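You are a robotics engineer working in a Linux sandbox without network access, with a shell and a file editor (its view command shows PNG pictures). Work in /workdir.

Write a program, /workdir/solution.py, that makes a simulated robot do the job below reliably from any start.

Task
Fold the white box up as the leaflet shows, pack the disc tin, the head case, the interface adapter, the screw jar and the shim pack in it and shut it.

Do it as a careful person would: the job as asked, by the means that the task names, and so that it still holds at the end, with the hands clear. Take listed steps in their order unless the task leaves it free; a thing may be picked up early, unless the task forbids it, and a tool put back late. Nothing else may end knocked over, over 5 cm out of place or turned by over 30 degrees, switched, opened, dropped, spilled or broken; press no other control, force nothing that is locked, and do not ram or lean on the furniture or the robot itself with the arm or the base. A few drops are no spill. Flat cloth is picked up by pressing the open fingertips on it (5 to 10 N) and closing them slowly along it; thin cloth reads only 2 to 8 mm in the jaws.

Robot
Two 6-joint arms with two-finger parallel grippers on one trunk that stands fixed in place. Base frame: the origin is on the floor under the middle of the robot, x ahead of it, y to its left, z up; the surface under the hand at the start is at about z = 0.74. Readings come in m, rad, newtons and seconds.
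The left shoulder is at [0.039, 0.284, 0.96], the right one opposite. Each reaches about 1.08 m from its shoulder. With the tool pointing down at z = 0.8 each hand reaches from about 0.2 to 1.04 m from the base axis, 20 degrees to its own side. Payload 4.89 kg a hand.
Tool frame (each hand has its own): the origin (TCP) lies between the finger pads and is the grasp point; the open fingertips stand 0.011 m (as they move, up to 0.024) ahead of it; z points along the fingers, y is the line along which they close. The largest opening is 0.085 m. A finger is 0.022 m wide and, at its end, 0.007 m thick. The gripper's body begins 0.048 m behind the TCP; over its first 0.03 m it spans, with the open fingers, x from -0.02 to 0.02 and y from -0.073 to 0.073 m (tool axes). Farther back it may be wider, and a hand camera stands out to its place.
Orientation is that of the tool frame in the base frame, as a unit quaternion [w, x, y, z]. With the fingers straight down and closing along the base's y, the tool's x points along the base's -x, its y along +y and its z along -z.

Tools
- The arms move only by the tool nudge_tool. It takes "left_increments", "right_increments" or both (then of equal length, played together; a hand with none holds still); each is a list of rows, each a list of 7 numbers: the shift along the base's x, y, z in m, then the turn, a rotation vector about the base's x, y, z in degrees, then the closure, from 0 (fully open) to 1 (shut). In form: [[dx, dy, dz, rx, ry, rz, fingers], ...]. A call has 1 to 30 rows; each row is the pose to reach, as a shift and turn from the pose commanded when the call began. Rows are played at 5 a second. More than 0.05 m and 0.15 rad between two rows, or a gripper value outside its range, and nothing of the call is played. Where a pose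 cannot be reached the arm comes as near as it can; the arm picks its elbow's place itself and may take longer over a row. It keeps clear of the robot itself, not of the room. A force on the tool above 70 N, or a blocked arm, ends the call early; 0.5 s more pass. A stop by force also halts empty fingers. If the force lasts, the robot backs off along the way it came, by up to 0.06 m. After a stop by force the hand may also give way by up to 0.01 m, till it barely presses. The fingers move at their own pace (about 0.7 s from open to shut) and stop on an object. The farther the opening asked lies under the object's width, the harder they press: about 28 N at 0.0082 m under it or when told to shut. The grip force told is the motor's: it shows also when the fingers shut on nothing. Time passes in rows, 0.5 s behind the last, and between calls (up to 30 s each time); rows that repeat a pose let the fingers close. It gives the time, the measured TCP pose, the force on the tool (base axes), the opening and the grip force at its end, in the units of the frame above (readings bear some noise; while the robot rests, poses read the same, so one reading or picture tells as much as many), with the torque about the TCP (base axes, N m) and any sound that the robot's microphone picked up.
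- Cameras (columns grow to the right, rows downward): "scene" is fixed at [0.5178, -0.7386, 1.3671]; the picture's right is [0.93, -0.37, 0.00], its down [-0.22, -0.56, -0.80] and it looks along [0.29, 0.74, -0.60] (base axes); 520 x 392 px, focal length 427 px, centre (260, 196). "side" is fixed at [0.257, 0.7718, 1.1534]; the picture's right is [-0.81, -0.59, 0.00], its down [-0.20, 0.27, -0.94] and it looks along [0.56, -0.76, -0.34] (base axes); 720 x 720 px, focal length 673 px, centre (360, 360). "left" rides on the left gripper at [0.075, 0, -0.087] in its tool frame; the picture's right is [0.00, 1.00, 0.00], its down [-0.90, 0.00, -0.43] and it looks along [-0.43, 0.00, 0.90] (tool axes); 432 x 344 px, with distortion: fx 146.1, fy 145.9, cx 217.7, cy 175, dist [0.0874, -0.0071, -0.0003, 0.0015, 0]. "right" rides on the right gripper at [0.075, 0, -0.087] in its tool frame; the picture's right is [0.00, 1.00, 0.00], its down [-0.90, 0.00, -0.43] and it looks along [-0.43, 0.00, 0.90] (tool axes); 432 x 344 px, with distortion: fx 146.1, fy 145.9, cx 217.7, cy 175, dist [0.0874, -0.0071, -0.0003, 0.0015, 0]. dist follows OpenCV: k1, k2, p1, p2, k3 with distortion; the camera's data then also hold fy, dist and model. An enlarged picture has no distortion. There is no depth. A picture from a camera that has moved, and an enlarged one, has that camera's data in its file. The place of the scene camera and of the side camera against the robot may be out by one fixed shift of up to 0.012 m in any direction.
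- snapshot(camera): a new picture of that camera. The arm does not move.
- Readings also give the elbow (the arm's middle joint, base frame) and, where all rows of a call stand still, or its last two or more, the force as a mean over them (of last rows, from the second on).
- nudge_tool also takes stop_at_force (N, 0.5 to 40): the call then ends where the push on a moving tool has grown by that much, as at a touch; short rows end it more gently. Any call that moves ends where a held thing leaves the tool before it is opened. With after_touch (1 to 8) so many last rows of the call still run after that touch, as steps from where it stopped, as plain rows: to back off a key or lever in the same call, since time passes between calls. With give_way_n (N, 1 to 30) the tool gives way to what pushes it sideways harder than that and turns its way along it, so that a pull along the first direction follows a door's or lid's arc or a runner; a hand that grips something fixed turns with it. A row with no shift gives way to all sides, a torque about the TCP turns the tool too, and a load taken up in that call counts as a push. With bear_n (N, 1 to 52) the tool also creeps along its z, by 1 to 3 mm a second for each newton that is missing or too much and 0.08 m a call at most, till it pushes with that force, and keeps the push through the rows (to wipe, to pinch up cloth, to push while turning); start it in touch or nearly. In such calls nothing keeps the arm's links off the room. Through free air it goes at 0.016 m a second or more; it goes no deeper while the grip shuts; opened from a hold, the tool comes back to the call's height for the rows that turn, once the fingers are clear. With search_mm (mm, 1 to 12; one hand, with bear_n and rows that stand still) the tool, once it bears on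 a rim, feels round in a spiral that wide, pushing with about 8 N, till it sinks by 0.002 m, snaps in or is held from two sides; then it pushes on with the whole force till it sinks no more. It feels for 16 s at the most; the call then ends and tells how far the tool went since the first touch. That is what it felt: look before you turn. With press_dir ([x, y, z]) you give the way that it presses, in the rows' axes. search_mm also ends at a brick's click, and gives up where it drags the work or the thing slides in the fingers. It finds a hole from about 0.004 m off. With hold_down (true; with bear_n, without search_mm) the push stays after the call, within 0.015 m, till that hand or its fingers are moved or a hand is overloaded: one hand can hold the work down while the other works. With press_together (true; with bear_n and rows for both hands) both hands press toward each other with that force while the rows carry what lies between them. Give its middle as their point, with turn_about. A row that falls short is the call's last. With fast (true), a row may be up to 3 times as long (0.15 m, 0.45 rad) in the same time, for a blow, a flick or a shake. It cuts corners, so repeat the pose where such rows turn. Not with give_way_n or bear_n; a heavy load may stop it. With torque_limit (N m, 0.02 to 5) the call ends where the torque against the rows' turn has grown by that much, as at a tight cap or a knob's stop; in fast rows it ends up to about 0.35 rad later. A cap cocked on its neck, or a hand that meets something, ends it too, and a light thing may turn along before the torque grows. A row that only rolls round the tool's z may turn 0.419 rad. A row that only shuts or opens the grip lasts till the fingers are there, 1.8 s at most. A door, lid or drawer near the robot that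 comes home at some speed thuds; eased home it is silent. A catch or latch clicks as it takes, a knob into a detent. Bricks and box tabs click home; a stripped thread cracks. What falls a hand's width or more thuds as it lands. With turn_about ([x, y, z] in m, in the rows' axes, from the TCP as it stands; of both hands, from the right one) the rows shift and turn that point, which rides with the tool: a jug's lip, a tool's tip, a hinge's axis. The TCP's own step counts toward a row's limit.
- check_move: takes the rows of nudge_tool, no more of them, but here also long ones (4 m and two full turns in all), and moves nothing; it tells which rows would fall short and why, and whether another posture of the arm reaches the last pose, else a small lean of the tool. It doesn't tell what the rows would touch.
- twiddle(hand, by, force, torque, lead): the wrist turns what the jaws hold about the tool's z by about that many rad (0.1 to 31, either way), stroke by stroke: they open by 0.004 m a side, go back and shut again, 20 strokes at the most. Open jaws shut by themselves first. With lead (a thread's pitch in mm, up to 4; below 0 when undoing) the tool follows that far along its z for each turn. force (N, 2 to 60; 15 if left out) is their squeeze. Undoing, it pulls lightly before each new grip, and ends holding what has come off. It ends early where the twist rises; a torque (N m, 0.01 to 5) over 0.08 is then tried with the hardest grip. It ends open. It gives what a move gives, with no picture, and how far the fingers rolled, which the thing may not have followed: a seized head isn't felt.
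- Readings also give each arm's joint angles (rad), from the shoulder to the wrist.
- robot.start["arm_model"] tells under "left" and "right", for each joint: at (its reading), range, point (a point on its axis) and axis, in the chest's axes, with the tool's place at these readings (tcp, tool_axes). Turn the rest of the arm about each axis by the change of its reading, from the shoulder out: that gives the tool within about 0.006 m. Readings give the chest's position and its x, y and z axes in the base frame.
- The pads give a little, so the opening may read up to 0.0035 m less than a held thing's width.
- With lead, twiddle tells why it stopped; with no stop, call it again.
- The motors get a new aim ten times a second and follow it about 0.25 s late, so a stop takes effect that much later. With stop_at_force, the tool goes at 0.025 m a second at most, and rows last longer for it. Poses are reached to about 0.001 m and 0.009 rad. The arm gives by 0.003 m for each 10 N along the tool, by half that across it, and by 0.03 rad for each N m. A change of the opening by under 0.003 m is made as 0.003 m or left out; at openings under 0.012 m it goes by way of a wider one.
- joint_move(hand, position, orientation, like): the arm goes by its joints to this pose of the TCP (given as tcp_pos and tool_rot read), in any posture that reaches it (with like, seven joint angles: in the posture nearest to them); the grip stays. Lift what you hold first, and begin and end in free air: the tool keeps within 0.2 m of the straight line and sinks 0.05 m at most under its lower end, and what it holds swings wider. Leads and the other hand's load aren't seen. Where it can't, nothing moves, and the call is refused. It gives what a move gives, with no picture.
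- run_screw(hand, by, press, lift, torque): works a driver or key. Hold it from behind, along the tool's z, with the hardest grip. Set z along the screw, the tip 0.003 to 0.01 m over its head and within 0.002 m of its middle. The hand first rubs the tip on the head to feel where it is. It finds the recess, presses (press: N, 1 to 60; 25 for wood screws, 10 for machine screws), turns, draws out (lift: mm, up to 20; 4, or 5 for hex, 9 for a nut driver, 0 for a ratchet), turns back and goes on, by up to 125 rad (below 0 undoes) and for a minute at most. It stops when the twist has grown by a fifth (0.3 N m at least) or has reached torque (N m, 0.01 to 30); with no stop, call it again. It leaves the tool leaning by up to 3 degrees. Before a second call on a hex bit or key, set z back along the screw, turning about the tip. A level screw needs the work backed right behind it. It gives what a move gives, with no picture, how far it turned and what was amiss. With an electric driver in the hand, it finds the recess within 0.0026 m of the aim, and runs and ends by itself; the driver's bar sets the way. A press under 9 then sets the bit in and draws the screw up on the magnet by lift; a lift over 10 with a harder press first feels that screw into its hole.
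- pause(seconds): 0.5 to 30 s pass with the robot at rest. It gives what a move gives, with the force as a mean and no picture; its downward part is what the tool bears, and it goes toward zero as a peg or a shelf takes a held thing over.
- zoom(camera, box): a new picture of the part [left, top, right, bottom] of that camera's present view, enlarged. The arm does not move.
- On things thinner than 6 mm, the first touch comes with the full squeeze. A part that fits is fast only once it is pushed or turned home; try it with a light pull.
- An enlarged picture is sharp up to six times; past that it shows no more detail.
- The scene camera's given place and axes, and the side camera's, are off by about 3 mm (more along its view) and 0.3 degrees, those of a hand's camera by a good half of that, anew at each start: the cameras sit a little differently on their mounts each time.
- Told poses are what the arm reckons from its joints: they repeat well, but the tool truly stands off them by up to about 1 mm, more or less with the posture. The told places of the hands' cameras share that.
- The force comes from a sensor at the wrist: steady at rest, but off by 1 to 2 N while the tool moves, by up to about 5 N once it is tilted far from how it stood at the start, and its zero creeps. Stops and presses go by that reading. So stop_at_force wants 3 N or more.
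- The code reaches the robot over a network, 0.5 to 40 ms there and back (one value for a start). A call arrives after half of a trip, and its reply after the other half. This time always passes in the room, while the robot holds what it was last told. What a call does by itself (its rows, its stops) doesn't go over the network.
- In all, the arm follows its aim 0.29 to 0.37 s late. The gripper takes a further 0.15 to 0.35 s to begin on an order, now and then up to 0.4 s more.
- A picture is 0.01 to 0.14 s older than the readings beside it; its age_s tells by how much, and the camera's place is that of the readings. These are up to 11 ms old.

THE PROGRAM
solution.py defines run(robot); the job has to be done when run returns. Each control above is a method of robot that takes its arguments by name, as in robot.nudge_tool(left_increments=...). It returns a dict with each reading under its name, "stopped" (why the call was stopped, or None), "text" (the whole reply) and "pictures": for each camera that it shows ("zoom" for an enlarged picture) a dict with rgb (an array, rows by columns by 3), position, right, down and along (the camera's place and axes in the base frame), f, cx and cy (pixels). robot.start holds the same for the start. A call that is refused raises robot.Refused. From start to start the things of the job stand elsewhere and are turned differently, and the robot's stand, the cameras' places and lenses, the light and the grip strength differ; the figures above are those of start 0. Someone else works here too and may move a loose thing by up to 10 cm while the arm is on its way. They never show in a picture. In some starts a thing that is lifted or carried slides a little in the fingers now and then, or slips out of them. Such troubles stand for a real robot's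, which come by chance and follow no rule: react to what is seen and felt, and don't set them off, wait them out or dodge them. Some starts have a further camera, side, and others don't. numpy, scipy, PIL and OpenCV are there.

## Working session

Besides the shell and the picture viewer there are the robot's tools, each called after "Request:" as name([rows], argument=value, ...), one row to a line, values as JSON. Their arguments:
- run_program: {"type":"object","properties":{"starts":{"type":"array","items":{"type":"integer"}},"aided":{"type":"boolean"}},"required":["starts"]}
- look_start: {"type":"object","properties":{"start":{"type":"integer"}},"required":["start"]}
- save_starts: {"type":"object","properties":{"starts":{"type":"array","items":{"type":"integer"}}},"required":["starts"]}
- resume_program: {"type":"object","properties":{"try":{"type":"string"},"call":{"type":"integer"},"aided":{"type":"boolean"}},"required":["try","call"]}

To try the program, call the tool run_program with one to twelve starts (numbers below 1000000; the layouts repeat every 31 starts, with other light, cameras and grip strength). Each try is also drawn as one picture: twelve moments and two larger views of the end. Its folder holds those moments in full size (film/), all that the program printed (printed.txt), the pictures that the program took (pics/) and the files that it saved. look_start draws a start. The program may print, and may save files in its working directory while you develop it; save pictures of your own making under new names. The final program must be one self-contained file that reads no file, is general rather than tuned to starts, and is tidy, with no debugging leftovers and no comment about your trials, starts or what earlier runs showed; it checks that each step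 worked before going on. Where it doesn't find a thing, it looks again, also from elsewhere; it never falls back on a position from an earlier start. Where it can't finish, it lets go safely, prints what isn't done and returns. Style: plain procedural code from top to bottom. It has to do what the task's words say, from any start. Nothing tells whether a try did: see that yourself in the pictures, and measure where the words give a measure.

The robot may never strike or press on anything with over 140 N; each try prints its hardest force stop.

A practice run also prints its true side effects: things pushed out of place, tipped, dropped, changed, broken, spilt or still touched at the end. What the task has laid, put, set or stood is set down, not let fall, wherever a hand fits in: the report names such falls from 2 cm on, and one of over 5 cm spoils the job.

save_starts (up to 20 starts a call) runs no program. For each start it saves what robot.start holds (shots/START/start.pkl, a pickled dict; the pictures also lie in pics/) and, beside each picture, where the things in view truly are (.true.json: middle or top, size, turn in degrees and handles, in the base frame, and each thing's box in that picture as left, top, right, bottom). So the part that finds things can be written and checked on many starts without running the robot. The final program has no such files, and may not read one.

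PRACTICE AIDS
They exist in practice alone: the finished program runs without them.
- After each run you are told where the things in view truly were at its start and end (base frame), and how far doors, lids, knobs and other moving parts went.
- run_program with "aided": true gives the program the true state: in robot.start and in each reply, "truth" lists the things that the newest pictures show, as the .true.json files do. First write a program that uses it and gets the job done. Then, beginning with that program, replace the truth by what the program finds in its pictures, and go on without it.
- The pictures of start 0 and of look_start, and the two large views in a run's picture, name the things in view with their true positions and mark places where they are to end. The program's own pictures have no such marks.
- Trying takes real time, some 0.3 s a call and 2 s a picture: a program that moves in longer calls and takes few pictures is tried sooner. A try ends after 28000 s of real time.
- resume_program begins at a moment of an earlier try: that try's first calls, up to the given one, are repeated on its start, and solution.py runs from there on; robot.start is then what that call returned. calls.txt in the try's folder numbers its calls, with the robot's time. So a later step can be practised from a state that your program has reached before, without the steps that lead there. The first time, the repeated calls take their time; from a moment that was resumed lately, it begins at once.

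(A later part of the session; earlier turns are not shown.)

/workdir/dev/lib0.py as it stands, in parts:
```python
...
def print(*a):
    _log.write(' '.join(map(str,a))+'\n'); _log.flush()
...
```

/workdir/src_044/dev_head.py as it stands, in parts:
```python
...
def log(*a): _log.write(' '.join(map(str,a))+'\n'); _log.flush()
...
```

Request:
run_program(starts=[0,30,3,5,6,10,17,22], aided=true)

```text
start 0: the program ran to its end; ended at 772 s after 443 calls; force stops 0; side effects: none; picture: runs/044_start0/film.png
truly, at the start (base frame, m): white box middle [0.765, 0.023, 0.741], turned -164.0 degrees; disc tin middle [0.812, 0.448, 0.748], turned -85.0 degrees; white box inside top [0.766, 0.022, 0.743], turned -164.0 degrees; head case middle [0.923, 0.224, 0.749], turned 177.0 degrees; interface adapter middle [0.912, -0.346, 0.748], turned 39.0 degrees; screw jar middle [0.638, -0.291, 0.75], turned -105.0 degrees; shim pack middle [0.779, -0.392, 0.748], turned 102.0 degrees; white box inner wall middle [0.722, 0.172, 0.741], turned to 0.0 degrees (shut 90.0, open 0.0); white box right front ear middle [0.631, 0.091, 0.741], turned to -0.0 degrees (shut 90.0, open 0.0); white box wall top middle [0.73, 0.147, 0.741], turned to -0.0 degrees (shut 90.0, open 0.0); white box front wall middle [0.737, 0.12, 0.741], turned to -0.0 degrees (shut 90.0, open 0.0); white box right side middle [0.659, -0.007, 0.741], turned to 0.0 degrees (shut 90.0, open 0.0); white box left front ear middle [0.843, 0.153, 0.741], turned to -0.0 degrees (shut 90.0, open 0.0); white box right lid wing middle [0.725, -0.196, 0.741], turned to 0.0 degrees (shut 90.0, open 0.0); white box left side middle [0.872, 0.054, 0.741], turned to 0.0 degrees (shut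 90.0, open 0.0); white box right back ear middle [0.687, -0.104, 0.741], turned to 0.0 degrees (shut 90.0, open 0.0)
truly, at the end (base frame, m): white box middle [0.705, 0.005, 0.741], turned -179.0 degrees; disc tin middle [0.67, 0.03, 0.751], turned -175.0 degrees; white box inside top [0.705, 0.003, 0.743], turned -179.0 degrees; head case middle [0.745, 0.038, 0.752], turned -178.0 degrees; interface adapter middle [0.756, -0.024, 0.751], turned -89.0 degrees; screw jar middle [0.661, -0.023, 0.753], turned 150.0 degrees; shim pack middle [0.709, -0.024, 0.751], turned -89.0 degrees; white box right front ear middle [0.647, 0.078, 0.766], turned to 89.6 degrees (shut 90.0, open 0.0); white box wall top middle [0.704, 0.079, 0.789], turned to 91.8 degrees (shut 90.0, open 0.0); white box right back ear middle [0.646, -0.066, 0.766], turned to 95.7 degrees (shut 90.0, open 0.0); white box front wall middle [0.704, 0.082, 0.766], turned to 89.4 degrees (shut 90.0, open 0.0); white box inner wall middle [0.704, 0.075, 0.766], turned to 87.3 degrees (shut 90.0, open 0.0); white box back wall middle [0.706, -0.071, 0.766], turned to 90.7 degrees (shut 90.0, open 0.0); white box lid flap middle [0.704, 0.069, 0.764], turned to 97.5 degrees (shut 90.0, open 0.0); white box left front ear middle [0.761, 0.079, 0.766], turned to 89.6 degrees (shut 90.0, open 0.0)
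truly, parts that move: white box inner wall turns from 90 (shut) to 0 (open) degrees: 0 at the start, -0.2 to 107.9 on the way, 87.3 at the end; white box right front ear turns from 90 (shut) to 0 (open) degrees: -0 at the start, -5.7 to 145.3 on the way, 89.6 at the end; white box wall top turns from 90 (shut) to 0 (open) degrees: -0 at the start, -0 to 128.9 on the way, 91.8 at the end; white box front wall turns from 90 (shut) to 0 (open) degrees: -0 at the start, -0 to 90 on the way, 89.4 at the end; white box right side turns from 90 (shut) to 0 (open) degrees: 0 at the start, 0 to 137.2 on the way, 89.7 at the end; white box left front ear turns from 90 (shut) to 0 (open) degrees: -0 at the start, -3.3 to 146.4 on the way, 89.6 at the end; white box right lid wing turns from 90 (shut) to 0 (open) degrees: 0 at the start, -7.5 to 95 on the way, 87.8 at the end; white box left side turns from 90 (shut) to 0 (open) degrees: 0 at the start, 0 to 136.1 on the way, 89.7 at the end

start 30: the program ran to its end; ended at 764 s after 457 calls; force stops 0; side effects: none; picture: runs/044_start30/film.png
truly, at the start (base frame, m): white box middle [0.764, -0.063, 0.741], turned 151.0 degrees; disc tin middle [0.806, 0.284, 0.748], turned -18.0 degrees; white box inside top [0.763, -0.064, 0.743], turned 151.0 degrees; head case middle [0.945, 0.385, 0.749], turned 106.0 degrees; interface adapter middle [0.692, -0.41, 0.748], turned 177.0 degrees; screw jar middle [0.764, -0.405, 0.75], turned 140.0 degrees; shim pack middle [0.875, -0.229, 0.748], turned -1.0 degrees; white box right front ear middle [0.717, 0.081, 0.741], turned to -0.0 degrees (shut 90.0, open 0.0); white box right side middle [0.667, -0.009, 0.741], turned to 0.0 degrees (shut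 90.0, open 0.0); white box inner wall middle [0.839, 0.073, 0.741], turned to 0.0 degrees (shut 90.0, open 0.0); white box wall top middle [0.826, 0.049, 0.741], turned to -0.0 degrees (shut 90.0, open 0.0); white box front wall middle [0.813, 0.025, 0.741], turned to -0.0 degrees (shut 90.0, open 0.0); white box right lid wing middle [0.579, -0.188, 0.741], turned to 0.0 degrees (shut 90.0, open 0.0); white box lid flap middle [0.624, -0.314, 0.741], turned to 0.0 degrees (shut 90.0, open 0.0); white box lid middle [0.668, -0.234, 0.741], turned to 0.0 degrees (shut 90.0, open 0.0); white box right back ear middle [0.618, -0.097, 0.741], turned to 0.0 degrees (shut 90.0, open 0.0)
truly, at the end (base frame, m): white box middle [0.703, 0.009, 0.741], turned -179.0 degrees; disc tin middle [0.669, 0.031, 0.751], turned -97.0 degrees; white box inside top [0.703, 0.007, 0.743], turned -179.0 degrees; head case middle [0.742, 0.043, 0.752], turned 2.0 degrees; interface adapter middle [0.754, -0.015, 0.751], turned 91.0 degrees; screw jar middle [0.659, -0.019, 0.753], turned 48.0 degrees; shim pack middle [0.707, -0.02, 0.751], turned -90.0 degrees; white box right front ear middle [0.644, 0.081, 0.766], turned to 89.6 degrees (shut 90.0, open 0.0); white box wall top middle [0.701, 0.083, 0.79], turned to 86.4 degrees (shut 90.0, open 0.0); white box front wall middle [0.701, 0.086, 0.766], turned to 89.4 degrees (shut 90.0, open 0.0); white box right back ear middle [0.645, -0.062, 0.766], turned to 96.8 degrees (shut 90.0, open 0.0); white box inner wall middle [0.701, 0.079, 0.766], turned to 92.8 degrees (shut 90.0, open 0.0); white box lid flap middle [0.701, 0.073, 0.765], turned to 96.8 degrees (shut 90.0, open 0.0); white box back wall middle [0.705, -0.067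, 0.766], turned to 90.7 degrees (shut 90.0, open 0.0); white box left front ear middle [0.759, 0.084, 0.766], turned to 89.6 degrees (shut 90.0, open 0.0)
truly, parts that move: white box right front ear turns from 90 (shut) to 0 (open) degrees: -0 at the start, -4.2 to 146.5 on the way, 89.6 at the end; white box right side turns from 90 (shut) to 0 (open) degrees: 0 at the start, -0.2 to 136.5 on the way, 89.9 at the end; white box inner wall turns from 90 (shut) to 0 (open) degrees: 0 at the start, 0 to 108.3 on the way, 92.8 at the end; white box wall top turns from 90 (shut) to 0 (open) degrees: -0 at the start, -0 to 110.9 on the way, 86.4 at the end; white box front wall turns from 90 (shut) to 0 (open) degrees: -0 at the start, -0 to 90 on the way, 89.4 at the end; white box right lid wing turns from 90 (shut) to 0 (open) degrees: 0 at the start, -7.2 to 94.8 on the way, 87.8 at the end; white box lid flap turns from 90 (shut) to 0 (open) degrees: 0 at the start, 0 to 163.5 on the way, 96.8 at the end; white box lid turns from 90 (shut) to 0 (open) degrees: 0 at the start, -1.4 to 91.5 on the way, 91.5 at the end

start 3: the program ran to its end; ended at 761 s after 430 calls; force stops 0; side effects: none; picture: runs/044_start3/film.png
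truly, at the start (base frame, m): white box middle [0.789, -0.121, 0.741], turned -6.0 degrees; disc tin middle [0.686, 0.206, 0.748], turned 25.0 degrees; white box inside top [0.789, -0.119, 0.743], turned -6.0 degrees; head case middle [0.726, 0.353, 0.749], turned 10.0 degrees; interface adapter middle [0.993, -0.347, 0.748], turned 63.0 degrees; screw jar middle [0.792, -0.378, 0.75], turned -8.0 degrees; shim pack middle [0.735, -0.331, 0.748], turned 148.0 degrees; white box inner wall middle [0.772, -0.275, 0.741], turned to 0.0 degrees (shut 90.0, open 0.0); white box wall top middle [0.775, -0.248, 0.741], turned to -0.0 degrees (shut 90.0, open 0.0); white box left front ear middle [0.668, -0.21, 0.741], turned to -0.0 degrees (shut 90.0, open 0.0); white box left lid wing middle [0.711, 0.088, 0.741], turned to 0.0 degrees (shut 90.0, open 0.0); white box front wall middle [0.778, -0.221, 0.741], turned to -0.0 degrees (shut 90.0, open 0.0); white box left back ear middle [0.69, -0.009, 0.741], turned to 0.0 degrees (shut 90.0, open 0.0); white box right front ear middle [0.887, -0.235, 0.741], turned to -0.0 degrees (shut 90.0, open 0.0); white box lid middle [0.811, 0.074, 0.741], turned to 0.0 degrees (shut 90.0, open 0.0); white box lid flap middle [0.821, 0.165, 0.741], turned to 0.0 degrees (shut 90.0, open 0.0)
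truly, at the end (base frame, m): white box middle [0.7, -0.003, 0.741], turned 1.0 degrees; disc tin middle [0.667, -0.027, 0.751], turned 137.0 degrees; white box inside top [0.7, -0.001, 0.743], turned 1.0 degrees; head case middle [0.741, -0.035, 0.752], turned 179.0 degrees; interface adapter middle [0.747, 0.026, 0.751], turned 91.0 degrees; screw jar middle [0.654, 0.023, 0.753], turned 80.0 degrees; shim pack middle [0.701, 0.026, 0.751], turned -89.0 degrees; white box left front ear middle [0.643, -0.077, 0.766], turned to 89.6 degrees (shut 90.0, open 0.0); white box wall top middle [0.701, -0.077, 0.789], turned to 92.9 degrees (shut 90.0, open 0.0); white box left back ear middle [0.639, 0.066, 0.766], turned to 96.5 degrees (shut 90.0, open 0.0); white box front wall middle [0.701, -0.08, 0.766], turned to 89.4 degrees (shut 90.0, open 0.0); white box inner wall middle [0.701, -0.073, 0.766], turned to 86.3 degrees (shut 90.0, open 0.0); white box back wall middle [0.699, 0.073, 0.766], turned to 90.7 degrees (shut 90.0, open 0.0); white box lid flap middle [0.701, -0.067, 0.764], turned to 96.4 degrees (shut 90.0, open 0.0); white box right front ear middle [0.758, -0.076, 0.766], turned to 89.6 degrees (shut 90.0, open 0.0)
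truly, parts that move: white box inner wall turns from 90 (shut) to 0 (open) degrees: 0 at the start, -0.7 to 108.2 on the way, 86.3 at the end; white box wall top turns from 90 (shut) to 0 (open) degrees: -0 at the start, -0 to 130.2 on the way, 92.9 at the end; white box left front ear turns from 90 (shut) to 0 (open) degrees: -0 at the start, -4.4 to 146.9 on the way, 89.6 at the end; white box left lid wing turns from 90 (shut) to 0 (open) degrees: 0 at the start, -7.6 to 94.5 on the way, 87.8 at the end; white box front wall turns from 90 (shut) to 0 (open) degrees: -0 at the start, -0 to 91.5 on the way, 89.4 at the end; white box left back ear turns from 90 (shut) to 0 (open) degrees: 0 at the start, -4.4 to 164.9 on the way, 96.5 at the end; white box right front ear turns from 90 (shut) to 0 (open) degrees: -0 at the start, -5.1 to 147.4 on the way, 89.6 at the end; white box lid turns from 90 (shut) to 0 (open) degrees: 0 at the start, -1.5 to 91.9 on the way, 91.9 at the end

start 5: the program ran to its end; ended at 704 s after 400 calls; force stops 0; side effects: none; picture: runs/044_start5/film.png
truly, at the start (base frame, m): white box middle [0.806, -0.135, 0.741], turned 19.0 degrees; disc tin middle [0.856, 0.188, 0.748], turned 14.0 degrees; white box inside top [0.805, -0.133, 0.743], turned 19.0 degrees; head case middle [0.861, 0.297, 0.749], turned 61.0 degrees; interface adapter middle [0.643, -0.375, 0.748], turned 125.0 degrees; screw jar middle [0.64, -0.307, 0.75], turned -81.0 degrees; shim pack middle [0.865, -0.379, 0.748], turned 164.0 degrees; white box lid flap middle [0.712, 0.136, 0.741], turned to 0.0 degrees (shut 90.0, open 0.0); white box left lid wing middle [0.646, 0.02, 0.741], turned to 0.0 degrees (shut 90.0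, open 0.0); white box lid middle [0.741, 0.05, 0.741], turned to 0.0 degrees (shut 90.0, open 0.0); white box right lid wing middle [0.835, 0.086, 0.741], turned to 0.0 degrees (shut 90.0, open 0.0); white box left front ear middle [0.735, -0.268, 0.741], turned to -0.0 degrees (shut 90.0, open 0.0); white box left back ear middle [0.669, -0.077, 0.741], turned to 0.0 degrees (shut 90.0, open 0.0); white box back wall middle [0.773, -0.04, 0.741], turned to -0.0 degrees (shut 90.0, open 0.0); white box inner wall middle [0.857, -0.282, 0.741], turned to 0.0 degrees (shut 90.0, open 0.0); white box wall top middle [0.848, -0.256, 0.741], turned to -0.0 degrees (shut 90.0, open 0.0)
truly, at the end (base frame, m): white box middle [0.7, -0.005, 0.741], turned 0.0 degrees; disc tin middle [0.667, -0.027, 0.751], turned 121.0 degrees; white box inside top [0.7, -0.003, 0.743], turned 0.0 degrees; head case middle [0.739, -0.038, 0.752], turned 179.0 degrees; interface adapter middle [0.748, 0.02, 0.751], turned -90.0 degrees; screw jar middle [0.656, 0.022, 0.753], turned 39.0 degrees; shim pack middle [0.701, 0.024, 0.751], turned -89.0 degrees; white box left front ear middle [0.643, -0.078, 0.765], turned to 89.6 degrees (shut 90.0, open 0.0); white box wall top middle [0.7, -0.078, 0.789], turned to 92.0 degrees (shut 90.0, open 0.0); white box left back ear middle [0.641, 0.065, 0.765], turned to 96.5 degrees (shut 90.0, open 0.0); white box front wall middle [0.7, -0.082, 0.766], turned to 89.4 degrees (shut 90.0, open 0.0); white box inner wall middle [0.7, -0.075, 0.766], turned to 87.1 degrees (shut 90.0, open 0.0); white box back wall middle [0.701, 0.071, 0.766], turned to 90.7 degrees (shut 90.0, open 0.0); white box lid flap middle [0.7, -0.068, 0.763], turned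 to 96.8 degrees (shut 90.0, open 0.0); white box right front ear middle [0.758, -0.078, 0.766], turned to 89.6 degrees (shut 90.0, open 0.0)
truly, parts that move: white box lid flap turns from 90 (shut) to 0 (open) degrees: 0 at the start, -0.1 to 163.7 on the way, 96.8 at the end; white box left lid wing turns from 90 (shut) to 0 (open) degrees: 0 at the start, -7.7 to 94.7 on the way, 87.8 at the end; white box lid turns from 90 (shut) to 0 (open) degrees: 0 at the start, -1.3 to 92.1 on the way, 92.1 at the end; white box right lid wing turns from 90 (shut) to 0 (open) degrees: 0 at the start, -1.3 to 92.1 on the way, 87.8 at the end; white box left front ear turns from 90 (shut) to 0 (open) degrees: -0 at the start, -3.9 to 147 on the way, 89.6 at the end; white box left back ear turns from 90 (shut) to 0 (open) degrees: 0 at the start, -3.9 to 165.2 on the way, 96.5 at the end; white box back wall turns from 90 (shut) to 0 (open) degrees: -0 at the start, -0.9 to 90.7 on the way, 90.7 at the end; white box inner wall turns from 90 (shut) to 0 (open) degrees: 0 at the start, -0.5 to 109.6 on the way, 87.1 at the end

start 6: the program ran to its end; ended at 710 s after 421 calls; force stops 0; side effects: none; picture: runs/044_start6/film.png
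truly, at the start (base frame, m): white box middle [0.791, -0.089, 0.741], turned 8.0 degrees; disc tin middle [0.966, 0.33, 0.748], turned 35.0 degrees; white box inside top [0.791, -0.087, 0.743], turned 8.0 degrees; head case middle [0.727, 0.336, 0.749], turned 173.0 degrees; interface adapter middle [0.933, -0.353, 0.748], turned -88.0 degrees; screw jar middle [0.624, -0.151, 0.75], turned -84.0 degrees; shim pack middle [0.669, -0.382, 0.748], turned 53.0 degrees; white box left front ear middle [0.696, -0.206, 0.741], turned to -0.0 degrees (shut 90.0, open 0.0); white box left side middle [0.682, -0.104, 0.741], turned to 0.0 degrees (shut 90.0, open 0.0); white box left lid wing middle [0.665, 0.095, 0.741], turned to 0.0 degrees (shut 90.0, open 0.0); white box wall top middle [0.809, -0.216, 0.741], turned to -0.0 degrees (shut 90.0, open 0.0); white box front wall middle [0.805, -0.189, 0.741], turned to -0.0 degrees (shut 90.0, open 0.0); white box inner wall middle [0.813, -0.243, 0.741], turned to 0.0 degrees (shut 90.0, open 0.0); white box left back ear middle [0.668, -0.005, 0.741], turned to 0.0 degrees (shut 90.0, open 0.0); white box lid flap middle [0.752, 0.195, 0.741], turned to 0.0 degrees (shut 90.0, open 0.0); white box lid middle [0.765, 0.105, 0.741], turned to 0.0 degrees (shut 90.0, open 0.0)
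truly, at the end (base frame, m): white box middle [0.699, -0.009, 0.741], turned 0.0 degrees; disc tin middle [0.665, -0.033, 0.751], turned 130.0 degrees; white box inside top [0.699, -0.008, 0.743], turned 0.0 degrees; head case middle [0.737, -0.043, 0.752], turned 178.0 degrees; interface adapter middle [0.746, 0.016, 0.751], turned -90.0 degrees; screw jar middle [0.653, 0.019, 0.753], turned -24.0 degrees; shim pack middle [0.7, 0.019, 0.751], turned 90.0 degrees; white box left front ear middle [0.641, -0.083, 0.765], turned to 89.6 degrees (shut 90.0, open 0.0); white box wall top middle [0.698, -0.083, 0.789], turned to 90.8 degrees (shut 90.0, open 0.0); white box front wall middle [0.698, -0.086, 0.766], turned to 89.4 degrees (shut 90.0, open 0.0); white box left back ear middle [0.639, 0.061, 0.765], turned to 96.6 degrees (shut 90.0, open 0.0); white box inner wall middle [0.698, -0.079, 0.766], turned to 88.4 degrees (shut 90.0, open 0.0); white box lid flap middle [0.698, -0.073, 0.763], turned to 97.0 degrees (shut 90.0, open 0.0); white box back wall middle [0.699, 0.067, 0.766], turned to 90.7 degrees (shut 90.0, open 0.0); white box right front ear middle [0.756, -0.083, 0.766], turned to 89.6 degrees (shut 90.0, open 0.0)
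truly, parts that move: white box left front ear turns from 90 (shut) to 0 (open) degrees: -0 at the start, -2.1 to 147.3 on the way, 89.6 at the end; white box left side turns from 90 (shut) to 0 (open) degrees: 0 at the start, 0 to 135.4 on the way, 90.3 at the end; white box left lid wing turns from 90 (shut) to 0 (open) degrees: 0 at the start, -7.5 to 94.8 on the way, 87.8 at the end; white box wall top turns from 90 (shut) to 0 (open) degrees: -0 at the start, -0 to 128.8 on the way, 90.8 at the end; white box front wall turns from 90 (shut) to 0 (open) degrees: -0 at the start, -0 to 89.9 on the way, 89.4 at the end; white box inner wall turns from 90 (shut) to 0 (open) degrees: 0 at the start, -1 to 108.3 on the way, 88.4 at the end; white box left back ear turns from 90 (shut) to 0 (open) degrees: 0 at the start, -2 to 165.6 on the way, 96.6 at the end; white box lid flap turns from 90 (shut) to 0 (open) degrees: 0 at the start, 0 to 163.9 on the way, 97 at the end

start 10: the program ran to its end; ended at 787 s after 452 calls; force stops 0; side effects: none; picture: runs/044_start10/film.png
truly, at the start (base frame, m): white box middle [0.789, -0.015, 0.741], turned -2.0 degrees; disc tin middle [0.635, 0.149, 0.748], turned -11.0 degrees; white box inside top [0.789, -0.013, 0.743], turned -2.0 degrees; head case middle [0.64, 0.286, 0.749], turned 156.0 degrees; interface adapter middle [0.611, 0.033, 0.748], turned -19.0 degrees; screw jar middle [0.968, -0.31, 0.75], turned 14.0 degrees; shim pack middle [0.664, -0.222, 0.748], turned -147.0 degrees; white box left lid wing middle [0.695, 0.187, 0.741], turned to 0.0 degrees (shut 90.0, open 0.0); white box left back ear middle [0.682, 0.088, 0.741], turned to 0.0 degrees (shut 90.0, open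 0.0); white box left front ear middle [0.676, -0.114, 0.741], turned to -0.0 degrees (shut 90.0, open 0.0); white box left side middle [0.679, -0.012, 0.741], turned to 0.0 degrees (shut 90.0, open 0.0); white box lid middle [0.795, 0.181, 0.741], turned to 0.0 degrees (shut 90.0, open 0.0); white box lid flap middle [0.798, 0.272, 0.741], turned to 0.0 degrees (shut 90.0, open 0.0); white box back wall middle [0.792, 0.086, 0.741], turned to -0.0 degrees (shut 90.0, open 0.0); white box inner wall middle [0.785, -0.17, 0.741], turned to 0.0 degrees (shut 90.0, open 0.0); white box wall top middle [0.786, -0.143, 0.741], turned to -0.0 degrees (shut 90.0, open 0.0)
truly, at the end (base frame, m): white box middle [0.703, -0.005, 0.741], turned 0.0 degrees; disc tin middle [0.67, -0.029, 0.751], turned 102.0 degrees; white box inside top [0.703, -0.004, 0.743], turned 0.0 degrees; head case middle [0.743, -0.036, 0.752], turned 179.0 degrees; interface adapter middle [0.751, 0.023, 0.751], turned 90.0 degrees; screw jar middle [0.658, 0.021, 0.753], turned 97.0 degrees; shim pack middle [0.704, 0.022, 0.751], turned -90.0 degrees; white box left front ear middle [0.645, -0.079, 0.766], turned to 89.6 degrees (shut 90.0, open 0.0); white box wall top middle [0.702, -0.079, 0.79], turned to 90.1 degrees (shut 90.0, open 0.0); white box left back ear middle [0.644, 0.065, 0.766], turned to 96.0 degrees (shut 90.0, open 0.0); white box front wall middle [0.702, -0.082, 0.766], turned to 89.4 degrees (shut 90.0, open 0.0); white box inner wall middle [0.702, -0.075, 0.766], turned to 89.0 degrees (shut 90.0, open 0.0); white box back wall middle [0.703, 0.071, 0.766], turned to 90.7 degrees (shut 90.0, open 0.0); white box lid flap middle [0.702, -0.069, 0.764], turned to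 97.7 degrees (shut 90.0, open 0.0); white box right front ear middle [0.76, -0.079, 0.766], turned to 89.6 degrees (shut 90.0, open 0.0)
truly, parts that move: white box left lid wing turns from 90 (shut) to 0 (open) degrees: 0 at the start, -8.2 to 95.1 on the way, 87.8 at the end; white box left back ear turns from 90 (shut) to 0 (open) degrees: 0 at the start, -5 to 164.1 on the way, 96 at the end; white box left front ear turns from 90 (shut) to 0 (open) degrees: -0 at the start, -5 to 146 on the way, 89.6 at the end; white box left side turns from 90 (shut) to 0 (open) degrees: 0 at the start, 0 to 136.9 on the way, 89.9 at the end; white box lid turns from 90 (shut) to 0 (open) degrees: 0 at the start, -1.4 to 91.8 on the way, 91.8 at the end; white box lid flap turns from 90 (shut) to 0 (open) degrees: 0 at the start, 0 to 165.1 on the way, 97.7 at the end; white box back wall turns from 90 (shut) to 0 (open) degrees: -0 at the start, -1 to 90.7 on the way, 90.7 at the end; white box inner wall turns from 90 (shut) to 0 (open) degrees: 0 at the start, -0.5 to 108.6 on the way, 89 at the end

start 17: the program ran to its end; ended at 769 s after 454 calls; force stops 0; side effects: none; picture: runs/044_start17/film.png
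truly, at the start (base frame, m): white box middle [0.805, -0.139, 0.741], turned 0.0 degrees; disc tin middle [0.755, 0.233, 0.748], turned 85.0 degrees; white box inside top [0.805, -0.138, 0.743], turned 0.0 degrees; head case middle [0.93, 0.236, 0.749], turned 94.0 degrees; interface adapter middle [0.997, -0.214, 0.748], turned 86.0 degrees; screw jar middle [0.672, -0.454, 0.75], turned 1.0 degrees; shim pack middle [0.629, -0.127, 0.748], turned -15.0 degrees; white box left front ear middle [0.694, -0.242, 0.741], turned to -0.0 degrees (shut 90.0, open 0.0); white box left lid wing middle [0.704, 0.06, 0.741], turned to 0.0 degrees (shut 90.0, open 0.0); white box inner wall middle [0.805, -0.295, 0.741], turned to 0.0 degrees (shut 90.0, open 0.0); white box wall top middle [0.805, -0.268, 0.741], turned to -0.0 degrees (shut 90.0, open 0.0); white box front wall middle [0.805, -0.24, 0.741], turned to -0.0 degrees (shut 90.0, open 0.0); white box lid flap middle [0.804, 0.148, 0.741], turned to 0.0 degrees (shut 90.0, open 0.0); white box left side middle [0.694, -0.14, 0.741], turned to 0.0 degrees (shut 90.0, open 0.0); white box lid middle [0.804, 0.057, 0.741], turned to 0.0 degrees (shut 90.0, open 0.0); white box left back ear middle [0.694, -0.04, 0.741], turned to 0.0 degrees (shut 90.0, open 0.0)
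truly, at the end (base frame, m): white box middle [0.704, -0.005, 0.741], turned -1.0 degrees; disc tin middle [0.67, -0.028, 0.751], turned -169.0 degrees; white box inside top [0.704, -0.003, 0.743], turned -1.0 degrees; head case middle [0.743, -0.037, 0.752], turned 178.0 degrees; interface adapter middle [0.752, 0.021, 0.751], turned 89.0 degrees; screw jar middle [0.659, 0.025, 0.753], turned 103.0 degrees; shim pack middle [0.706, 0.024, 0.751], turned 89.0 degrees; white box left front ear middle [0.645, -0.077, 0.766], turned to 89.6 degrees (shut 90.0, open 0.0); white box wall top middle [0.703, -0.079, 0.79], turned to 90.4 degrees (shut 90.0, open 0.0); white box left back ear middle [0.646, 0.067, 0.766], turned to 95.5 degrees (shut 90.0, open 0.0); white box front wall middle [0.703, -0.082, 0.766], turned to 89.4 degrees (shut 90.0, open 0.0); white box inner wall middle [0.703, -0.075, 0.766], turned to 88.7 degrees (shut 90.0, open 0.0); white box lid flap middle [0.703, -0.069, 0.765], turned to 95.8 degrees (shut 90.0, open 0.0); white box back wall middle [0.706, 0.071, 0.766], turned to 90.7 degrees (shut 90.0, open 0.0); white box right front ear middle [0.76, -0.079, 0.766], turned to 89.6 degrees (shut 90.0, open 0.0)
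truly, parts that move: white box left front ear turns from 90 (shut) to 0 (open) degrees: -0 at the start, -2.5 to 147.8 on the way, 89.6 at the end; white box left lid wing turns from 90 (shut) to 0 (open) degrees: 0 at the start, -6.9 to 95.2 on the way, 87.8 at the end; white box inner wall turns from 90 (shut) to 0 (open) degrees: 0 at the start, -1.5 to 109.2 on the way, 88.7 at the end; white box wall top turns from 90 (shut) to 0 (open) degrees: -0 at the start, -0 to 128.2 on the way, 90.4 at the end; white box front wall turns from 90 (shut) to 0 (open) degrees: -0 at the start, -0 to 91.2 on the way, 89.4 at the end; white box lid flap turns from 90 (shut) to 0 (open) degrees: 0 at the start, 0 to 162 on the way, 95.8 at the end; white box left side turns from 90 (shut) to 0 (open) degrees: 0 at the start, -0.2 to 135.7 on the way, 89.6 at the end; white box lid turns from 90 (shut) to 0 (open) degrees: 0 at the start, -1.3 to 91.3 on the way, 91.3 at the end

start 22: the program ran to its end; ended at 765 s after 444 calls; force stops 0; side effects: none; picture: runs/044_start22/film.png
truly, at the start (base frame, m): white box middle [0.743, -0.041, 0.741], turned 3.0 degrees; disc tin middle [0.711, 0.343, 0.748], turned 29.0 degrees; white box inside top [0.743, -0.039, 0.743], turned 3.0 degrees; head case middle [0.926, 0.204, 0.749], turned 161.0 degrees; interface adapter middle [0.689, -0.318, 0.748], turned -31.0 degrees; screw jar middle [0.634, -0.255, 0.75], turned -111.0 degrees; shim pack middle [0.851, -0.356, 0.748], turned -35.0 degrees; white box left lid wing middle [0.631, 0.152, 0.741], turned to 0.0 degrees (shut 90.0, open 0.0); white box left back ear middle [0.626, 0.052, 0.741], turned to 0.0 degrees (shut 90.0, open 0.0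); white box lid middle [0.731, 0.155, 0.741], turned to 0.0 degrees (shut 90.0, open 0.0); white box lid flap middle [0.726, 0.246, 0.741], turned to 0.0 degrees (shut 90.0, open 0.0); white box inner wall middle [0.752, -0.196, 0.741], turned to 0.0 degrees (shut 90.0, open 0.0); white box back wall middle [0.737, 0.059, 0.741], turned to -0.0 degrees (shut 90.0, open 0.0); white box wall top middle [0.75, -0.169, 0.741], turned to -0.0 degrees (shut 90.0, open 0.0); white box left front ear middle [0.638, -0.15, 0.741], turned to -0.0 degrees (shut 90.0, open 0.0); white box left side middle [0.632, -0.048, 0.741], turned to 0.0 degrees (shut 90.0, open 0.0)
truly, at the end (base frame, m): white box middle [0.699, -0.006, 0.741], turned 0.0 degrees; disc tin middle [0.665, -0.029, 0.751], turned 129.0 degrees; white box inside top [0.699, -0.004, 0.743], turned 0.0 degrees; head case middle [0.738, -0.039, 0.752], turned 179.0 degrees; interface adapter middle [0.747, 0.024, 0.751], turned 91.0 degrees; screw jar middle [0.654, 0.023, 0.753], turned -41.0 degrees; shim pack middle [0.7, 0.023, 0.751], turned 90.0 degrees; white box left front ear middle [0.642, -0.079, 0.765], turned to 89.6 degrees (shut 90.0, open 0.0); white box wall top middle [0.699, -0.08, 0.79], turned to 90.3 degrees (shut 90.0, open 0.0); white box left back ear middle [0.64, 0.064, 0.765], turned to 96.3 degrees (shut 90.0, open 0.0); white box front wall middle [0.699, -0.083, 0.766], turned to 89.4 degrees (shut 90.0, open 0.0); white box inner wall middle [0.699, -0.076, 0.766], turned to 88.8 degrees (shut 90.0, open 0.0); white box back wall middle [0.699, 0.07, 0.766], turned to 90.7 degrees (shut 90.0, open 0.0); white box lid flap middle [0.699, -0.07, 0.763], turned to 96.5 degrees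 (shut 90.0, open 0.0); white box right front ear middle [0.756, -0.08, 0.766], turned to 89.6 degrees (shut 90.0, open 0.0)
truly, parts that move: white box left lid wing turns from 90 (shut) to 0 (open) degrees: 0 at the start, -7.8 to 94.9 on the way, 87.8 at the end; white box left back ear turns from 90 (shut) to 0 (open) degrees: 0 at the start, -4.5 to 164.9 on the way, 96.3 at the end; white box lid turns from 90 (shut) to 0 (open) degrees: 0 at the start, -1.4 to 92.1 on the way, 92 at the end; white box lid flap turns from 90 (shut) to 0 (open) degrees: 0 at the start, 0 to 163.1 on the way, 96.5 at the end; white box inner wall turns from 90 (shut) to 0 (open) degrees: 0 at the start, -0.1 to 107.8 on the way, 88.8 at the end; white box back wall turns from 90 (shut) to 0 (open) degrees: -0 at the start, -0.9 to 90.7 on the way, 90.7 at the end; white box wall top turns from 90 (shut) to 0 (open) degrees: -0 at the start, -0 to 129.9 on the way, 90.3 at the end; white box left front ear turns from 90 (shut) to 0 (open) degrees: -0 at the start, -4.5 to 148 on the way, 89.6 at the end
```

```bash
cd /workdir && cat > dig.py <<'EOF'
"""dig.py RUN : one digest per start of a dev run"""
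import sys,glob,re
for d in sorted(glob.glob('/workdir/runs/%s_*'%sys.argv[1])):
    L=open(d+'/log.txt').read().split('\n'); out=[]
    def g(tag): return [l for l in L if re.match(r'\[\d+\] '+tag,l)]
    def fz(l): return [list(map(int,m.split())) for m in re.findall(r' F\[([-\d ]+)\] w',l)]
    def ang(l,k): m=re.search(r'[ ,]'+k+r' (-?\d+\??)',l); return m.group(1) if m else '-'
    out.append('surveys %d'%sum(l.startswith('survey') for l in L))
    out.append('clamp '+','.join(l.split()[2] for l in g('clamped')))
    out.append('crease '+','.join(ang(l,'WaTo')+'/'+ang(l,'InWa') for l in g('let go')))
    out.append('nest '+','.join(ang(l,'FrWa') for l in g('nested')))
    out.append('closeFz '+','.join(str(fz(l)[0][2]) for l in g('close')))
    out.append('pinch '+','.join(re.search(r'w([\d.]+) g(\d+)',l).group(0) for l in g('pinch')))
    out.append('squeeze %d'%len(g('squeeze')))
    out.append('top '+','.join(ang(l,'WaTo') for l in g('wall top')))
    out.append('flapabove '+','.join(ang(l,'Li') for l in g('flap above')))
    out.append('flapdownFz '+','.join(str(fz(l)[-1][2]) for l in g('flap down')))
    out.append('wingF '+','.join('%.1f'%float(l.split()[-1]) for l in L if 'wing force' in l))
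    out.append('seat '+','.join(ang(l,'LeLiWi')+'/'+ang(l,'RiLiWi')+'/'+ang(l,'Li') for l in g('wings left')))
    out.append('pushmax %d'%max([max(map(abs,fz(l)[0])) for l in g('push')]+[0]))
    out.append('low '+','.join(l.split()[2] for l in g('lowered')))
    e=[]
    for l in g('(relocated|calibrated)'):
        v=re.findall(r'\[([-\d. ]+)\]',l); a=list(map(float,v[1].split())); b=list(map(float,v[-1].split()))
        if len(v)>2: e.append([x-y for x,y in zip(a,b)])
    if e: out.append('err x%.1f..%.1f y%.1f..%.1f'%(min(x[0] for x in e),max(x[0] for x in e),min(x[1] for x in e),max(x[1] for x in e)))
    b=[float(re.findall(r'\[([-\d.e, ]+)\]',l)[-1].split(',')[1]) for l in L if 'brown?' in l]; out.append('brown '+','.join('%.2f'%x for x in b if x<0.03))
    print(d.split('/')[-1],' | '.join(out))
    for l in L:
        if re.search(r'missed|FAILED|None|moved|reach|heard|blocked|other arm',l) and 'click' not in l or ('  # ' in l and 'as much as was asked' not in l and 'held thing left' not in l and 'click' not in l): print('     ',l[:170])
EOF
python3 dig.py 044
```

```text
044_start0 surveys 3 | clamp 3 | crease 85/- | nest 84,82 | closeFz 2,8,27,2,6,12,5,5 | pinch w17.3 g21,w9.2 g24 | squeeze 0 | top 92 | flapabove 69,71 | flapdownFz 2,4 | wingF 6.6 | seat 84/84/58 | pushmax 10 | low 0.2,3.5,3.0,4.4,3.3,4.2 | err x-0.5..2.2 y-1.1..0.1 | brown -0.03,-0.01
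      [320] missed shim pack B[129 388  32] F[ 1 -1  1] w0.0 g16 [644  -2   0] t0 BaWa 52,LeLiWi 38,Li 50,LiFl 98,RiLiWi 39
044_start10 surveys 3 | clamp 3 | crease 84/4 | nest 86 | closeFz 2,8,1,5,8 | pinch w9.2 g18,w9.2 g18 | squeeze 0 | top 90 | flapabove 69,69 | flapdownFz 3,4 | wingF 6.5 | seat 83/83/56 | pushmax 7 | low 0.6,0.2,0.0,0.5,4.0,2.6,5.6,3.3,3.6 | err x-1.0..2.6 y-1.2..0.3 | brown -0.03,-0.01
      [50] missed disc tin B[-163  161   36] F[1 0 2] w68.7 g0 [789 -15  -2] t0 
044_start17 surveys 3 | clamp 3 | crease 85/4 | nest 88,83 | closeFz 4,10,30,2,4,8,8,9 | pinch w9.2 g30,w9.2 g30 | squeeze 0 | top 90 | flapabove 68,71 | flapdownFz 3,3 | wingF 6.5 | seat 84/84/58 | pushmax 7 | low 0.3,0.2,0.3,4.3,3.9,0.2,4.3,3.4,3.0 | err x-1.4..1.5 y-1.2..0.5 | brown -0.03,-0.01
      [301] missed screw jar F[  28 -449   31] F[0 0 1] w0.0 g26 [644  -2  -1] t0 BaWa 51?,LeLiWi 39,Li 50,LiFl 96,RiLiWi 38
044_start22 surveys 3 | clamp 3 | crease 86/3 | nest 85,84 | closeFz 2,6,17,3,3,2,5,7 | pinch w9.2 g14,w9.2 g14 | squeeze 0 | top 90 | flapabove 69,69 | flapdownFz 1,1 | wingF 7.6 | seat 84/84/58 | pushmax 6 | low 0.5,0.7,0.4,3.6,3.6,3.7,3.6,2.9 | err x-1.1..1.0 y-0.7..0.7 | brown -0.02,-0.01
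      [339] missed interface adapter F[  41 -308   31] F[-1  0  0] w0.0 g33 [640  -3   0] t0 BaWa 52?,LeLiWi 41,Li 50,LiFl 97?,RiLiWi 39?
044_start3 surveys 3 | clamp 4 | crease 87/- | nest 87,86 | closeFz 3,9,25,1,2,6,3,7 | pinch w9.3 g16,w9.3 g16 | squeeze 0 | top 93 | flapabove 69,71 | flapdownFz 3,4 | wingF 6.2 | seat 84/84/58 | pushmax 11 | low -0.0,0.7,0.7,3.7,2.7,4.1,2.8,3.2 | err x-1.0..2.3 y-0.8..0.9 | brown -0.02,0.00
044_start30 surveys 3 | clamp 3 | crease 73/16 | nest 85 | closeFz 1,4,4,6,6 | pinch w15.1 g16,w9.4 g21 | squeeze 0 | top 86 | flapabove 69,69 | flapdownFz 2,3 | wingF 7.3 | seat 83/83/56 | pushmax 6 | low -0.1,4.1,4.0,11.2,37.8,2.8,3.0 | err x-1.5..3.0 y-1.7..-0.2 | brown -0.02,-0.02
         in box disc tin None [0.805, 0.286, 0.748] -19.0
044_start5 surveys 3 | clamp 3 | crease 80/9 | nest 86 | closeFz 4,5,13,6,6 | pinch w9.3 g25,w9.3 g25 | squeeze 0 | top 92 | flapabove 69,70 | flapdownFz 2,3 | wingF 6.8 | seat 84/84/58 | pushmax 10 | low 0.7,3.4,2.7,4.2,3.9,3.5 | err x-2.3..1.3 y-2.0..0.4 | brown -0.02,0.01
044_start6 surveys 3 | clamp 3 | crease 87/3 | nest 87,85 | closeFz 3,4,20,2,2,5,6,9 | pinch w15.2 g21,w9.2 g30 | squeeze 0 | top 91 | flapabove 69,69 | flapdownFz 2,2 | wingF 6.9 | seat 84/84/57 | pushmax 6 | low -0.1,0.4,3.9,2.9,4.4,3.0,2.8 | err x-1.6..1.9 y-0.2..1.0 | brown -0.02,-0.01
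```

```bash
cd /workdir && for s in 0 17 3 10; do echo == $s; grep -E "nested|close |low F" runs/044_start$s/log.txt | cut -c1-150; done; grep -B6 -A12 "in box disc tin None" runs/044_start30/log.txt | cut -c1-170; grep -B3 -A8 "missed" runs/044_start10/log.txt | cut -c1-170;  grep -B8 -A8 "lowered 0.2.*BaWa" runs/044_start17/log.txt | cut -c1-170
```

```text
== 0
[203] nested F[  0 -83  64] F[ 0 -3  2] w42.4 g2 [639   2   1] t0 FrWa 84,WaTo 67
[204] close 80 F[  0 -75  62] F[ 2 -2  2] w38.3 g0 [639   2   1] t0 FrWa 90,InWa 3,WaTo 79
[205] close 100 F[  0 -72  60] F[ 1 -2  8] w34.8 g2 [639   2   1] t0 FrWa 88,InWa 6,WaTo 95
[206] close 120 F[  0 -66  62] F[-7 -2 27] w33.5 g7 [639   2   1] t0 FrWa 88,InWa 16,WaTo 91
[208] nested F[  0 -82  64] F[ 2 -3 -2] w42.9 g2 [639   2   1] t0 FrWa 82,InWa 5,WaTo 70
[209] close 80 F[  1 -76  63] F[ 1 -1  2] w39.2 g1 [639   2   1] t0 FrWa 84,InWa 8,WaTo 80
[210] close 100 F[  0 -72  59] F[ 1 -1  6] w35.6 g2 [639   2   1] t0 FrWa 84,InWa 12,WaTo 94
[212] close 120 F[  0 -68  57] F[-3  0 12] w33.5 g2 [639   2   1] t0 FrWa 86,InWa 30,WaTo 89
[213] close 129 F[  0 -66  46] F[ 0 -1  5] w31.3 g2 [639   2   1] t0 FrWa 88,InWa 38,WaTo 98
[214] close 140 F[  0 -63  43] F[1 0 5] w31.3 g2 [639   2   1] t0 FrWa 88,InWa 44,WaTo 98
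[215] low F[  0 -62  27] F[ 0 -1  4] w32.1 g4 B[19 46 28] F[-3  1 25] w0.0 g18 [639   2   1] t0 FrWa 89,InWa 53,WaTo 98
== 17
[210] nested F[  0 -82  64] F[ 0 -3  4] w42.0 g1 [638   1   1] t0 FrWa 88,InWa 5,WaTo 61
[211] close 80 F[  0 -75  62] F[ 0 -2  4] w38.4 g1 [638   1   1] t0 FrWa 91,InWa 8,WaTo 75
[212] close 100 F[  0 -72  61] F[-2 -1 10] w34.0 g2 [638   1   1] t0 FrWa 90,InWa 11,WaTo 90
[213] close 120 F[  0 -66  63] F[-6 -2 30] w34.9 g9 [638   1   1] t0 FrWa 90,InWa 20,WaTo 86
[215] nested F[ -1 -83  63] F[-1 -3  1] w42.8 g2 [638   1   1] t0 FrWa 83,InWa 8,WaTo 69
[216] close 80 F[  0 -76  63] F[ 1 -1  2] w37.9 g2 [638   1   1] t0 FrWa 88,InWa 11,WaTo 76
[217] close 100 F[  0 -73  58] F[1 1 4] w34.0 g1 [638   1   1] t0 FrWa 87,InWa 14,WaTo 95
[218] close 120 F[  0 -68  55] F[ 0 -1  8] w32.8 g2 [638   1   1] t0 FrWa 88,InWa 29,WaTo 94
[219] close 129 F[  0 -67  50] F[ 1 -3  8] w33.2 g3 [638   1   1] t0 FrWa 88,InWa 32,WaTo 98
[220] close 140 F[  0 -63  43] F[ 1 -7  9] w33.2 g6 [638   1   1] t0 FrWa 89,InWa 40,WaTo 98
[221] low F[ -1 -60  25] F[0 0 4] w37.2 g10 B[20 45 28] F[-1  0 25] w0.0 g26 [638   1   1] t0 FrWa 89,InWa 45,WaTo 98
== 3
[209] nested F[  1 -82  64] F[ 1 -4  0] w42.3 g1 [638   0   1] t0 FrWa 87,WaTo 62
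[210] close 80 F[  0 -76  63] F[ 2 -3  3] w38.3 g0 [638   0   1] t0 FrWa 92,InWa 5,WaTo 73
[211] close 100 F[  0 -72  59] F[ 1 -3  9] w33.9 g1 [638   0   1] t0 FrWa 91,InWa 8,WaTo 92
[212] close 120 F[  0 -66  62] F[-6 -3 25] w33.1 g8 [638   0   1] t0 FrWa 91,InWa 20,WaTo 87
[214] nested F[  0 -82  64] F[ 1 -3 -2] w42.9 g1 [638   0   1] t0 FrWa 86,InWa 8,WaTo 69
[215] close 80 F[  0 -76  62] F[2 0 1] w40.0 g1 [638   1   1] t0 FrWa 87,InWa 11,WaTo 76
[216] close 100 F[ -1 -72  58] F[2 0 2] w35.1 g1 [638   1   1] t0 FrWa 87,InWa 12,WaTo 95
[217] close 120 F[  1 -67  55] F[1 0 6] w33.1 g4 [638   1   1] t0 FrWa 88,InWa 26,WaTo 95
[219] close 129 F[  0 -67  51] F[-1 -4  3] w32.5 g3 [638   1   1] t0 FrWa 88,InWa 31,WaTo 98
[220] close 140 F[  0 -63  45] F[ 0 -7  7] w32.8 g6 [638   1   1] t0 FrWa 88,InWa 40,WaTo 98
[221] low F[  0 -62  27] F[ 0 -6  6] w33.1 g7 B[21 45 29] F[-3  1 26] w0.0 g24 [638   1   1] t0 FrWa 89,InWa 51,WaTo 98
== 10
[233] nested F[  0 -83  65] F[ 2 -2  2] w42.4 g1 [640   1   1] t0 FrWa 86,InWa 4,WaTo 61
[234] close 80 F[  0 -74  62] F[ 2 -2  2] w38.4 g1 [640   1   1] t0 FrWa 91,InWa 6,WaTo 76
[235] close 100 F[  0 -73  59] F[ 1 -1  8] w33.2 g2 [640   1   1] t0 FrWa 89,InWa 9,WaTo 94
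[237] close 120 F[  0 -67  53] F[-2  2  1] w31.2 g3 [640   1   1] t0 FrWa 89,InWa 29,WaTo 98
[238] close 129 F[  0 -67  52] F[-1 -1  5] w30.8 g2 [640   1   1] t0 FrWa 89,InWa 30,WaTo 98
[239] close 140 F[  1 -63  44] F[ 0 -3  8] w31.6 g4 [640   1   1] t0 FrWa 89,InWa 42,WaTo 98
[240] low F[  0 -62  27] F[ 1 -3  6] w31.6 g4 B[20 46 29] F[-1  0 25] w0.0 g29 [640   1   1] t0 FrWa 90,InWa 53,WaTo 98
   in box interface adapter [697.9  21.7  88.6] [0.696, -0.02, 0.751] 91.0
   found disc tin [ 805.4 -285.7    0. ] [0.806, 0.284, 0.748] -18.0
[353] gripped disc tin F[ 161 -276   28] F[0 0 0] w52.9 g27 [645  -4  -1] t0 BaWa 52?,LeLiWi 38?,Li 50,LiFl 98?,RiLiWi 39
  # 355 ['stopped in row 1 (left hand): the held thing left the tool; the commanded pose is now the measured one']
[355] lowered 37.8 F[ 160 -277   66] F[1 1 0] w29.5 g2 [645  -4  -1] t0 BaWa 52?,LeLiWi 38?,Li 50,LiFl 98?,RiLiWi 39
[362] relocated [647.7  -5.4  -1.4] 94 [645  -4  -1] t0 BaWa 52?,LeLiWi 38,Li 50,LiFl 98,RiLiWi 39?
   in box disc tin None [0.805, 0.286, 0.748] -19.0
   found disc tin [ 805.9 -286.8    0. ] [0.805, 0.286, 0.748] -19.0
   found disc tin [ 804.8 -288.2    0. ] [0.805, 0.286, 0.748] -19.0
[388] gripped disc tin F[ 160 -280   28] F[1 1 0] w52.6 g28 [645  -4  -1] t0 BaWa 52?,LeLiWi 38?,Li 50,LiFl 98?,RiLiWi 39
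  # 392 ["stopped in row 6 (left hand): the force on the tool changed by as much as was asked; the commanded pose now lies on the row's line, as far along as the tool got
[392] lowered 2.8 F[-36 -28  31] F[1 1 1] w52.6 g28 [645  -4  -1] t0 BaWa 52,LeLiWi 38?,Li 50?,LiFl 98?,RiLiWi 39?
[399] relocated [647.7  -5.4  -1.4] 90 [645  -4  -1] t0 BaWa 52?,LeLiWi 38,Li 50,LiFl 98,RiLiWi 39?
   in box disc tin [612.  -27.4   0. ] [0.611, 0.027, 0.751] -97.0
   found head case [ 946.2 -386.4   74.1] [0.945, 0.385, 0.749] 106.0
[406] gripped head case F[ 304 -373   29] F[1 1 0] w47.9 g28 [645  -4  -1] t0 BaWa 52,LeLiWi 38,Li 50,LiFl 98,RiLiWi 39
  # 410 ["stopped in row 6 (left hand): the force on the tool changed by as much as was asked; the commanded pose now lies on the row's line, as far along as the tool got
[410] lowered 3.0 F[ 38 -34  32] F[1 1 1] w47.9 g27 [645  -4  -1] t0 BaWa 52,LeLiWi 38?,Li 50?,LiFl 98?,RiLiWi 39?
[417] relocated [648.   -6.   -1.1] 89 [645  -5  -1] t0 BaWa 52?,LeLiWi 38,Li 50,LiFl 98,RiLiWi 39?
[43] lowered 0.2 B[-46 403  30] F[ 2 -1  0] w32.1 g39 [789 -15  -2] t0 
   found disc tin [634.9 148.7   0. ] [0.635, 0.149, 0.748] -11.0
  # 50 ["stopped in row 7 (left hand): the force on the tool changed by as much as was asked; the commanded pose now lies on the row's line, as far along as the tool got"
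[50] missed disc tin B[-163  161   36] F[1 0 2] w68.7 g0 [789 -15  -2] t0 
   found disc tin [631.6 202.5   0. ] [0.632, 0.203, 0.748] -11.0
   found disc tin [631.6 203.1   0. ] [0.632, 0.203, 0.748] -11.0
[62] gripped disc tin B[-167  214   27] F[1 0 0] w52.4 g39 [789 -15  -2] t0 
  # 66 ["stopped in row 6 (left hand): the force on the tool changed by as much as was asked; the commanded pose now lies on the row's line, as far along as the tool got"
[66] lowered 0.0 B[ 47 393  27] F[1 0 0] w52.4 g39 [789 -15  -2] t0 
   found head case [640.3 287.5 156. ] [0.64, 0.286, 0.749] 156.0
[74] gripped head case B[-160  295   29] F[ 1  1 -1] w48.0 g38 [789 -15  -2] t0 
  # 78 ["stopped in row 6 (left hand): the force on the tool changed by as much as was asked; the commanded pose now lies on the row's line, as far along as the tool got"
[331] gripped shim pack F[ 117 -398   32] F[0 0 1] w23.9 g36 [644  -2  -1] t0 BaWa 52?,LeLiWi 39,Li 50,LiFl 96,RiLiWi 38?
  # 335 ["stopped in row 6 (right hand): the force on the tool changed by as much as was asked; the commanded pose now lies on the row's line, as far along as the tool go
[335] lowered 3.9 F[ 0 20 35] F[-1  1  1] w23.9 g36 [644  -2  -1] t0 BaWa 52,LeLiWi 39?,Li 50,LiFl 96?,RiLiWi 38?
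[342] relocated [645.3  -2.4  -1.4] 94 [644  -2  -1] t0 BaWa 52?,LeLiWi 39?,Li 50,LiFl 96,RiLiWi 38
   in box shim pack [646.   28.1  88.6] [0.646, 0.026, 0.751] 89.0
   found interface adapter [ 998.2 -217.    84.8] [0.997, -0.214, 0.748] 86.0
[349] gripped interface adapter F[ 350 -205   30] F[1 0 0] w51.2 g36 [644  -2  -1] t0 BaWa 52?,LeLiWi 39,Li 50,LiFl 96,RiLiWi 38?
  # 353 ["stopped in row 6 (right hand): the force on the tool changed by as much as was asked; the commanded pose now lies on the row's line, as far along as the tool go
[353] lowered 0.2 F[ 115 -335   30] F[ 1 -1  2] w51.2 g35 [644  -2  -1] t0 BaWa 52?,LeLiWi 39,Li 50,LiFl 96,RiLiWi 38?
   found interface adapter [ 759.3 -339.5   90. ] [0.759, -0.34, 0.748] 91.0
[361] gripped interface adapter F[ 123 -344   31] F[0 0 0] w32.1 g36 [644  -2  -1] t0 BaWa 52?,LeLiWi 39,Li 50,LiFl 96,RiLiWi 38?
  # 365 ["stopped in row 6 (right hand): the force on the tool changed by as much as was asked; the commanded pose now lies on the row's line, as far along as the tool go
[365] lowered 4.3 F[47 18 35] F[-2  0  2] w32.1 g36 [644  -2  -1] t0 BaWa 52,LeLiWi 39?,Li 50,LiFl 96?,RiLiWi 38
[372] relocated [647.3  -3.1  -1.3] 93 [646  -3  -1] t0 BaWa 51?,LeLiWi 39?,Li 49,LiFl 96,RiLiWi 38
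   in box interface adapter [695.4  22.3  88.7] [0.694, 0.024, 0.751] 89.0
   found disc tin [758.3 388.5   0. ] [0.759, 0.389, 0.748] 100.0
[380] gripped disc tin B[ 98 395  28] F[ 0 -1  3] w52.8 g35 [646  -3  -1] t0 BaWa 51,LeLiWi 39,Li 49,LiFl 96,RiLiWi 38
```

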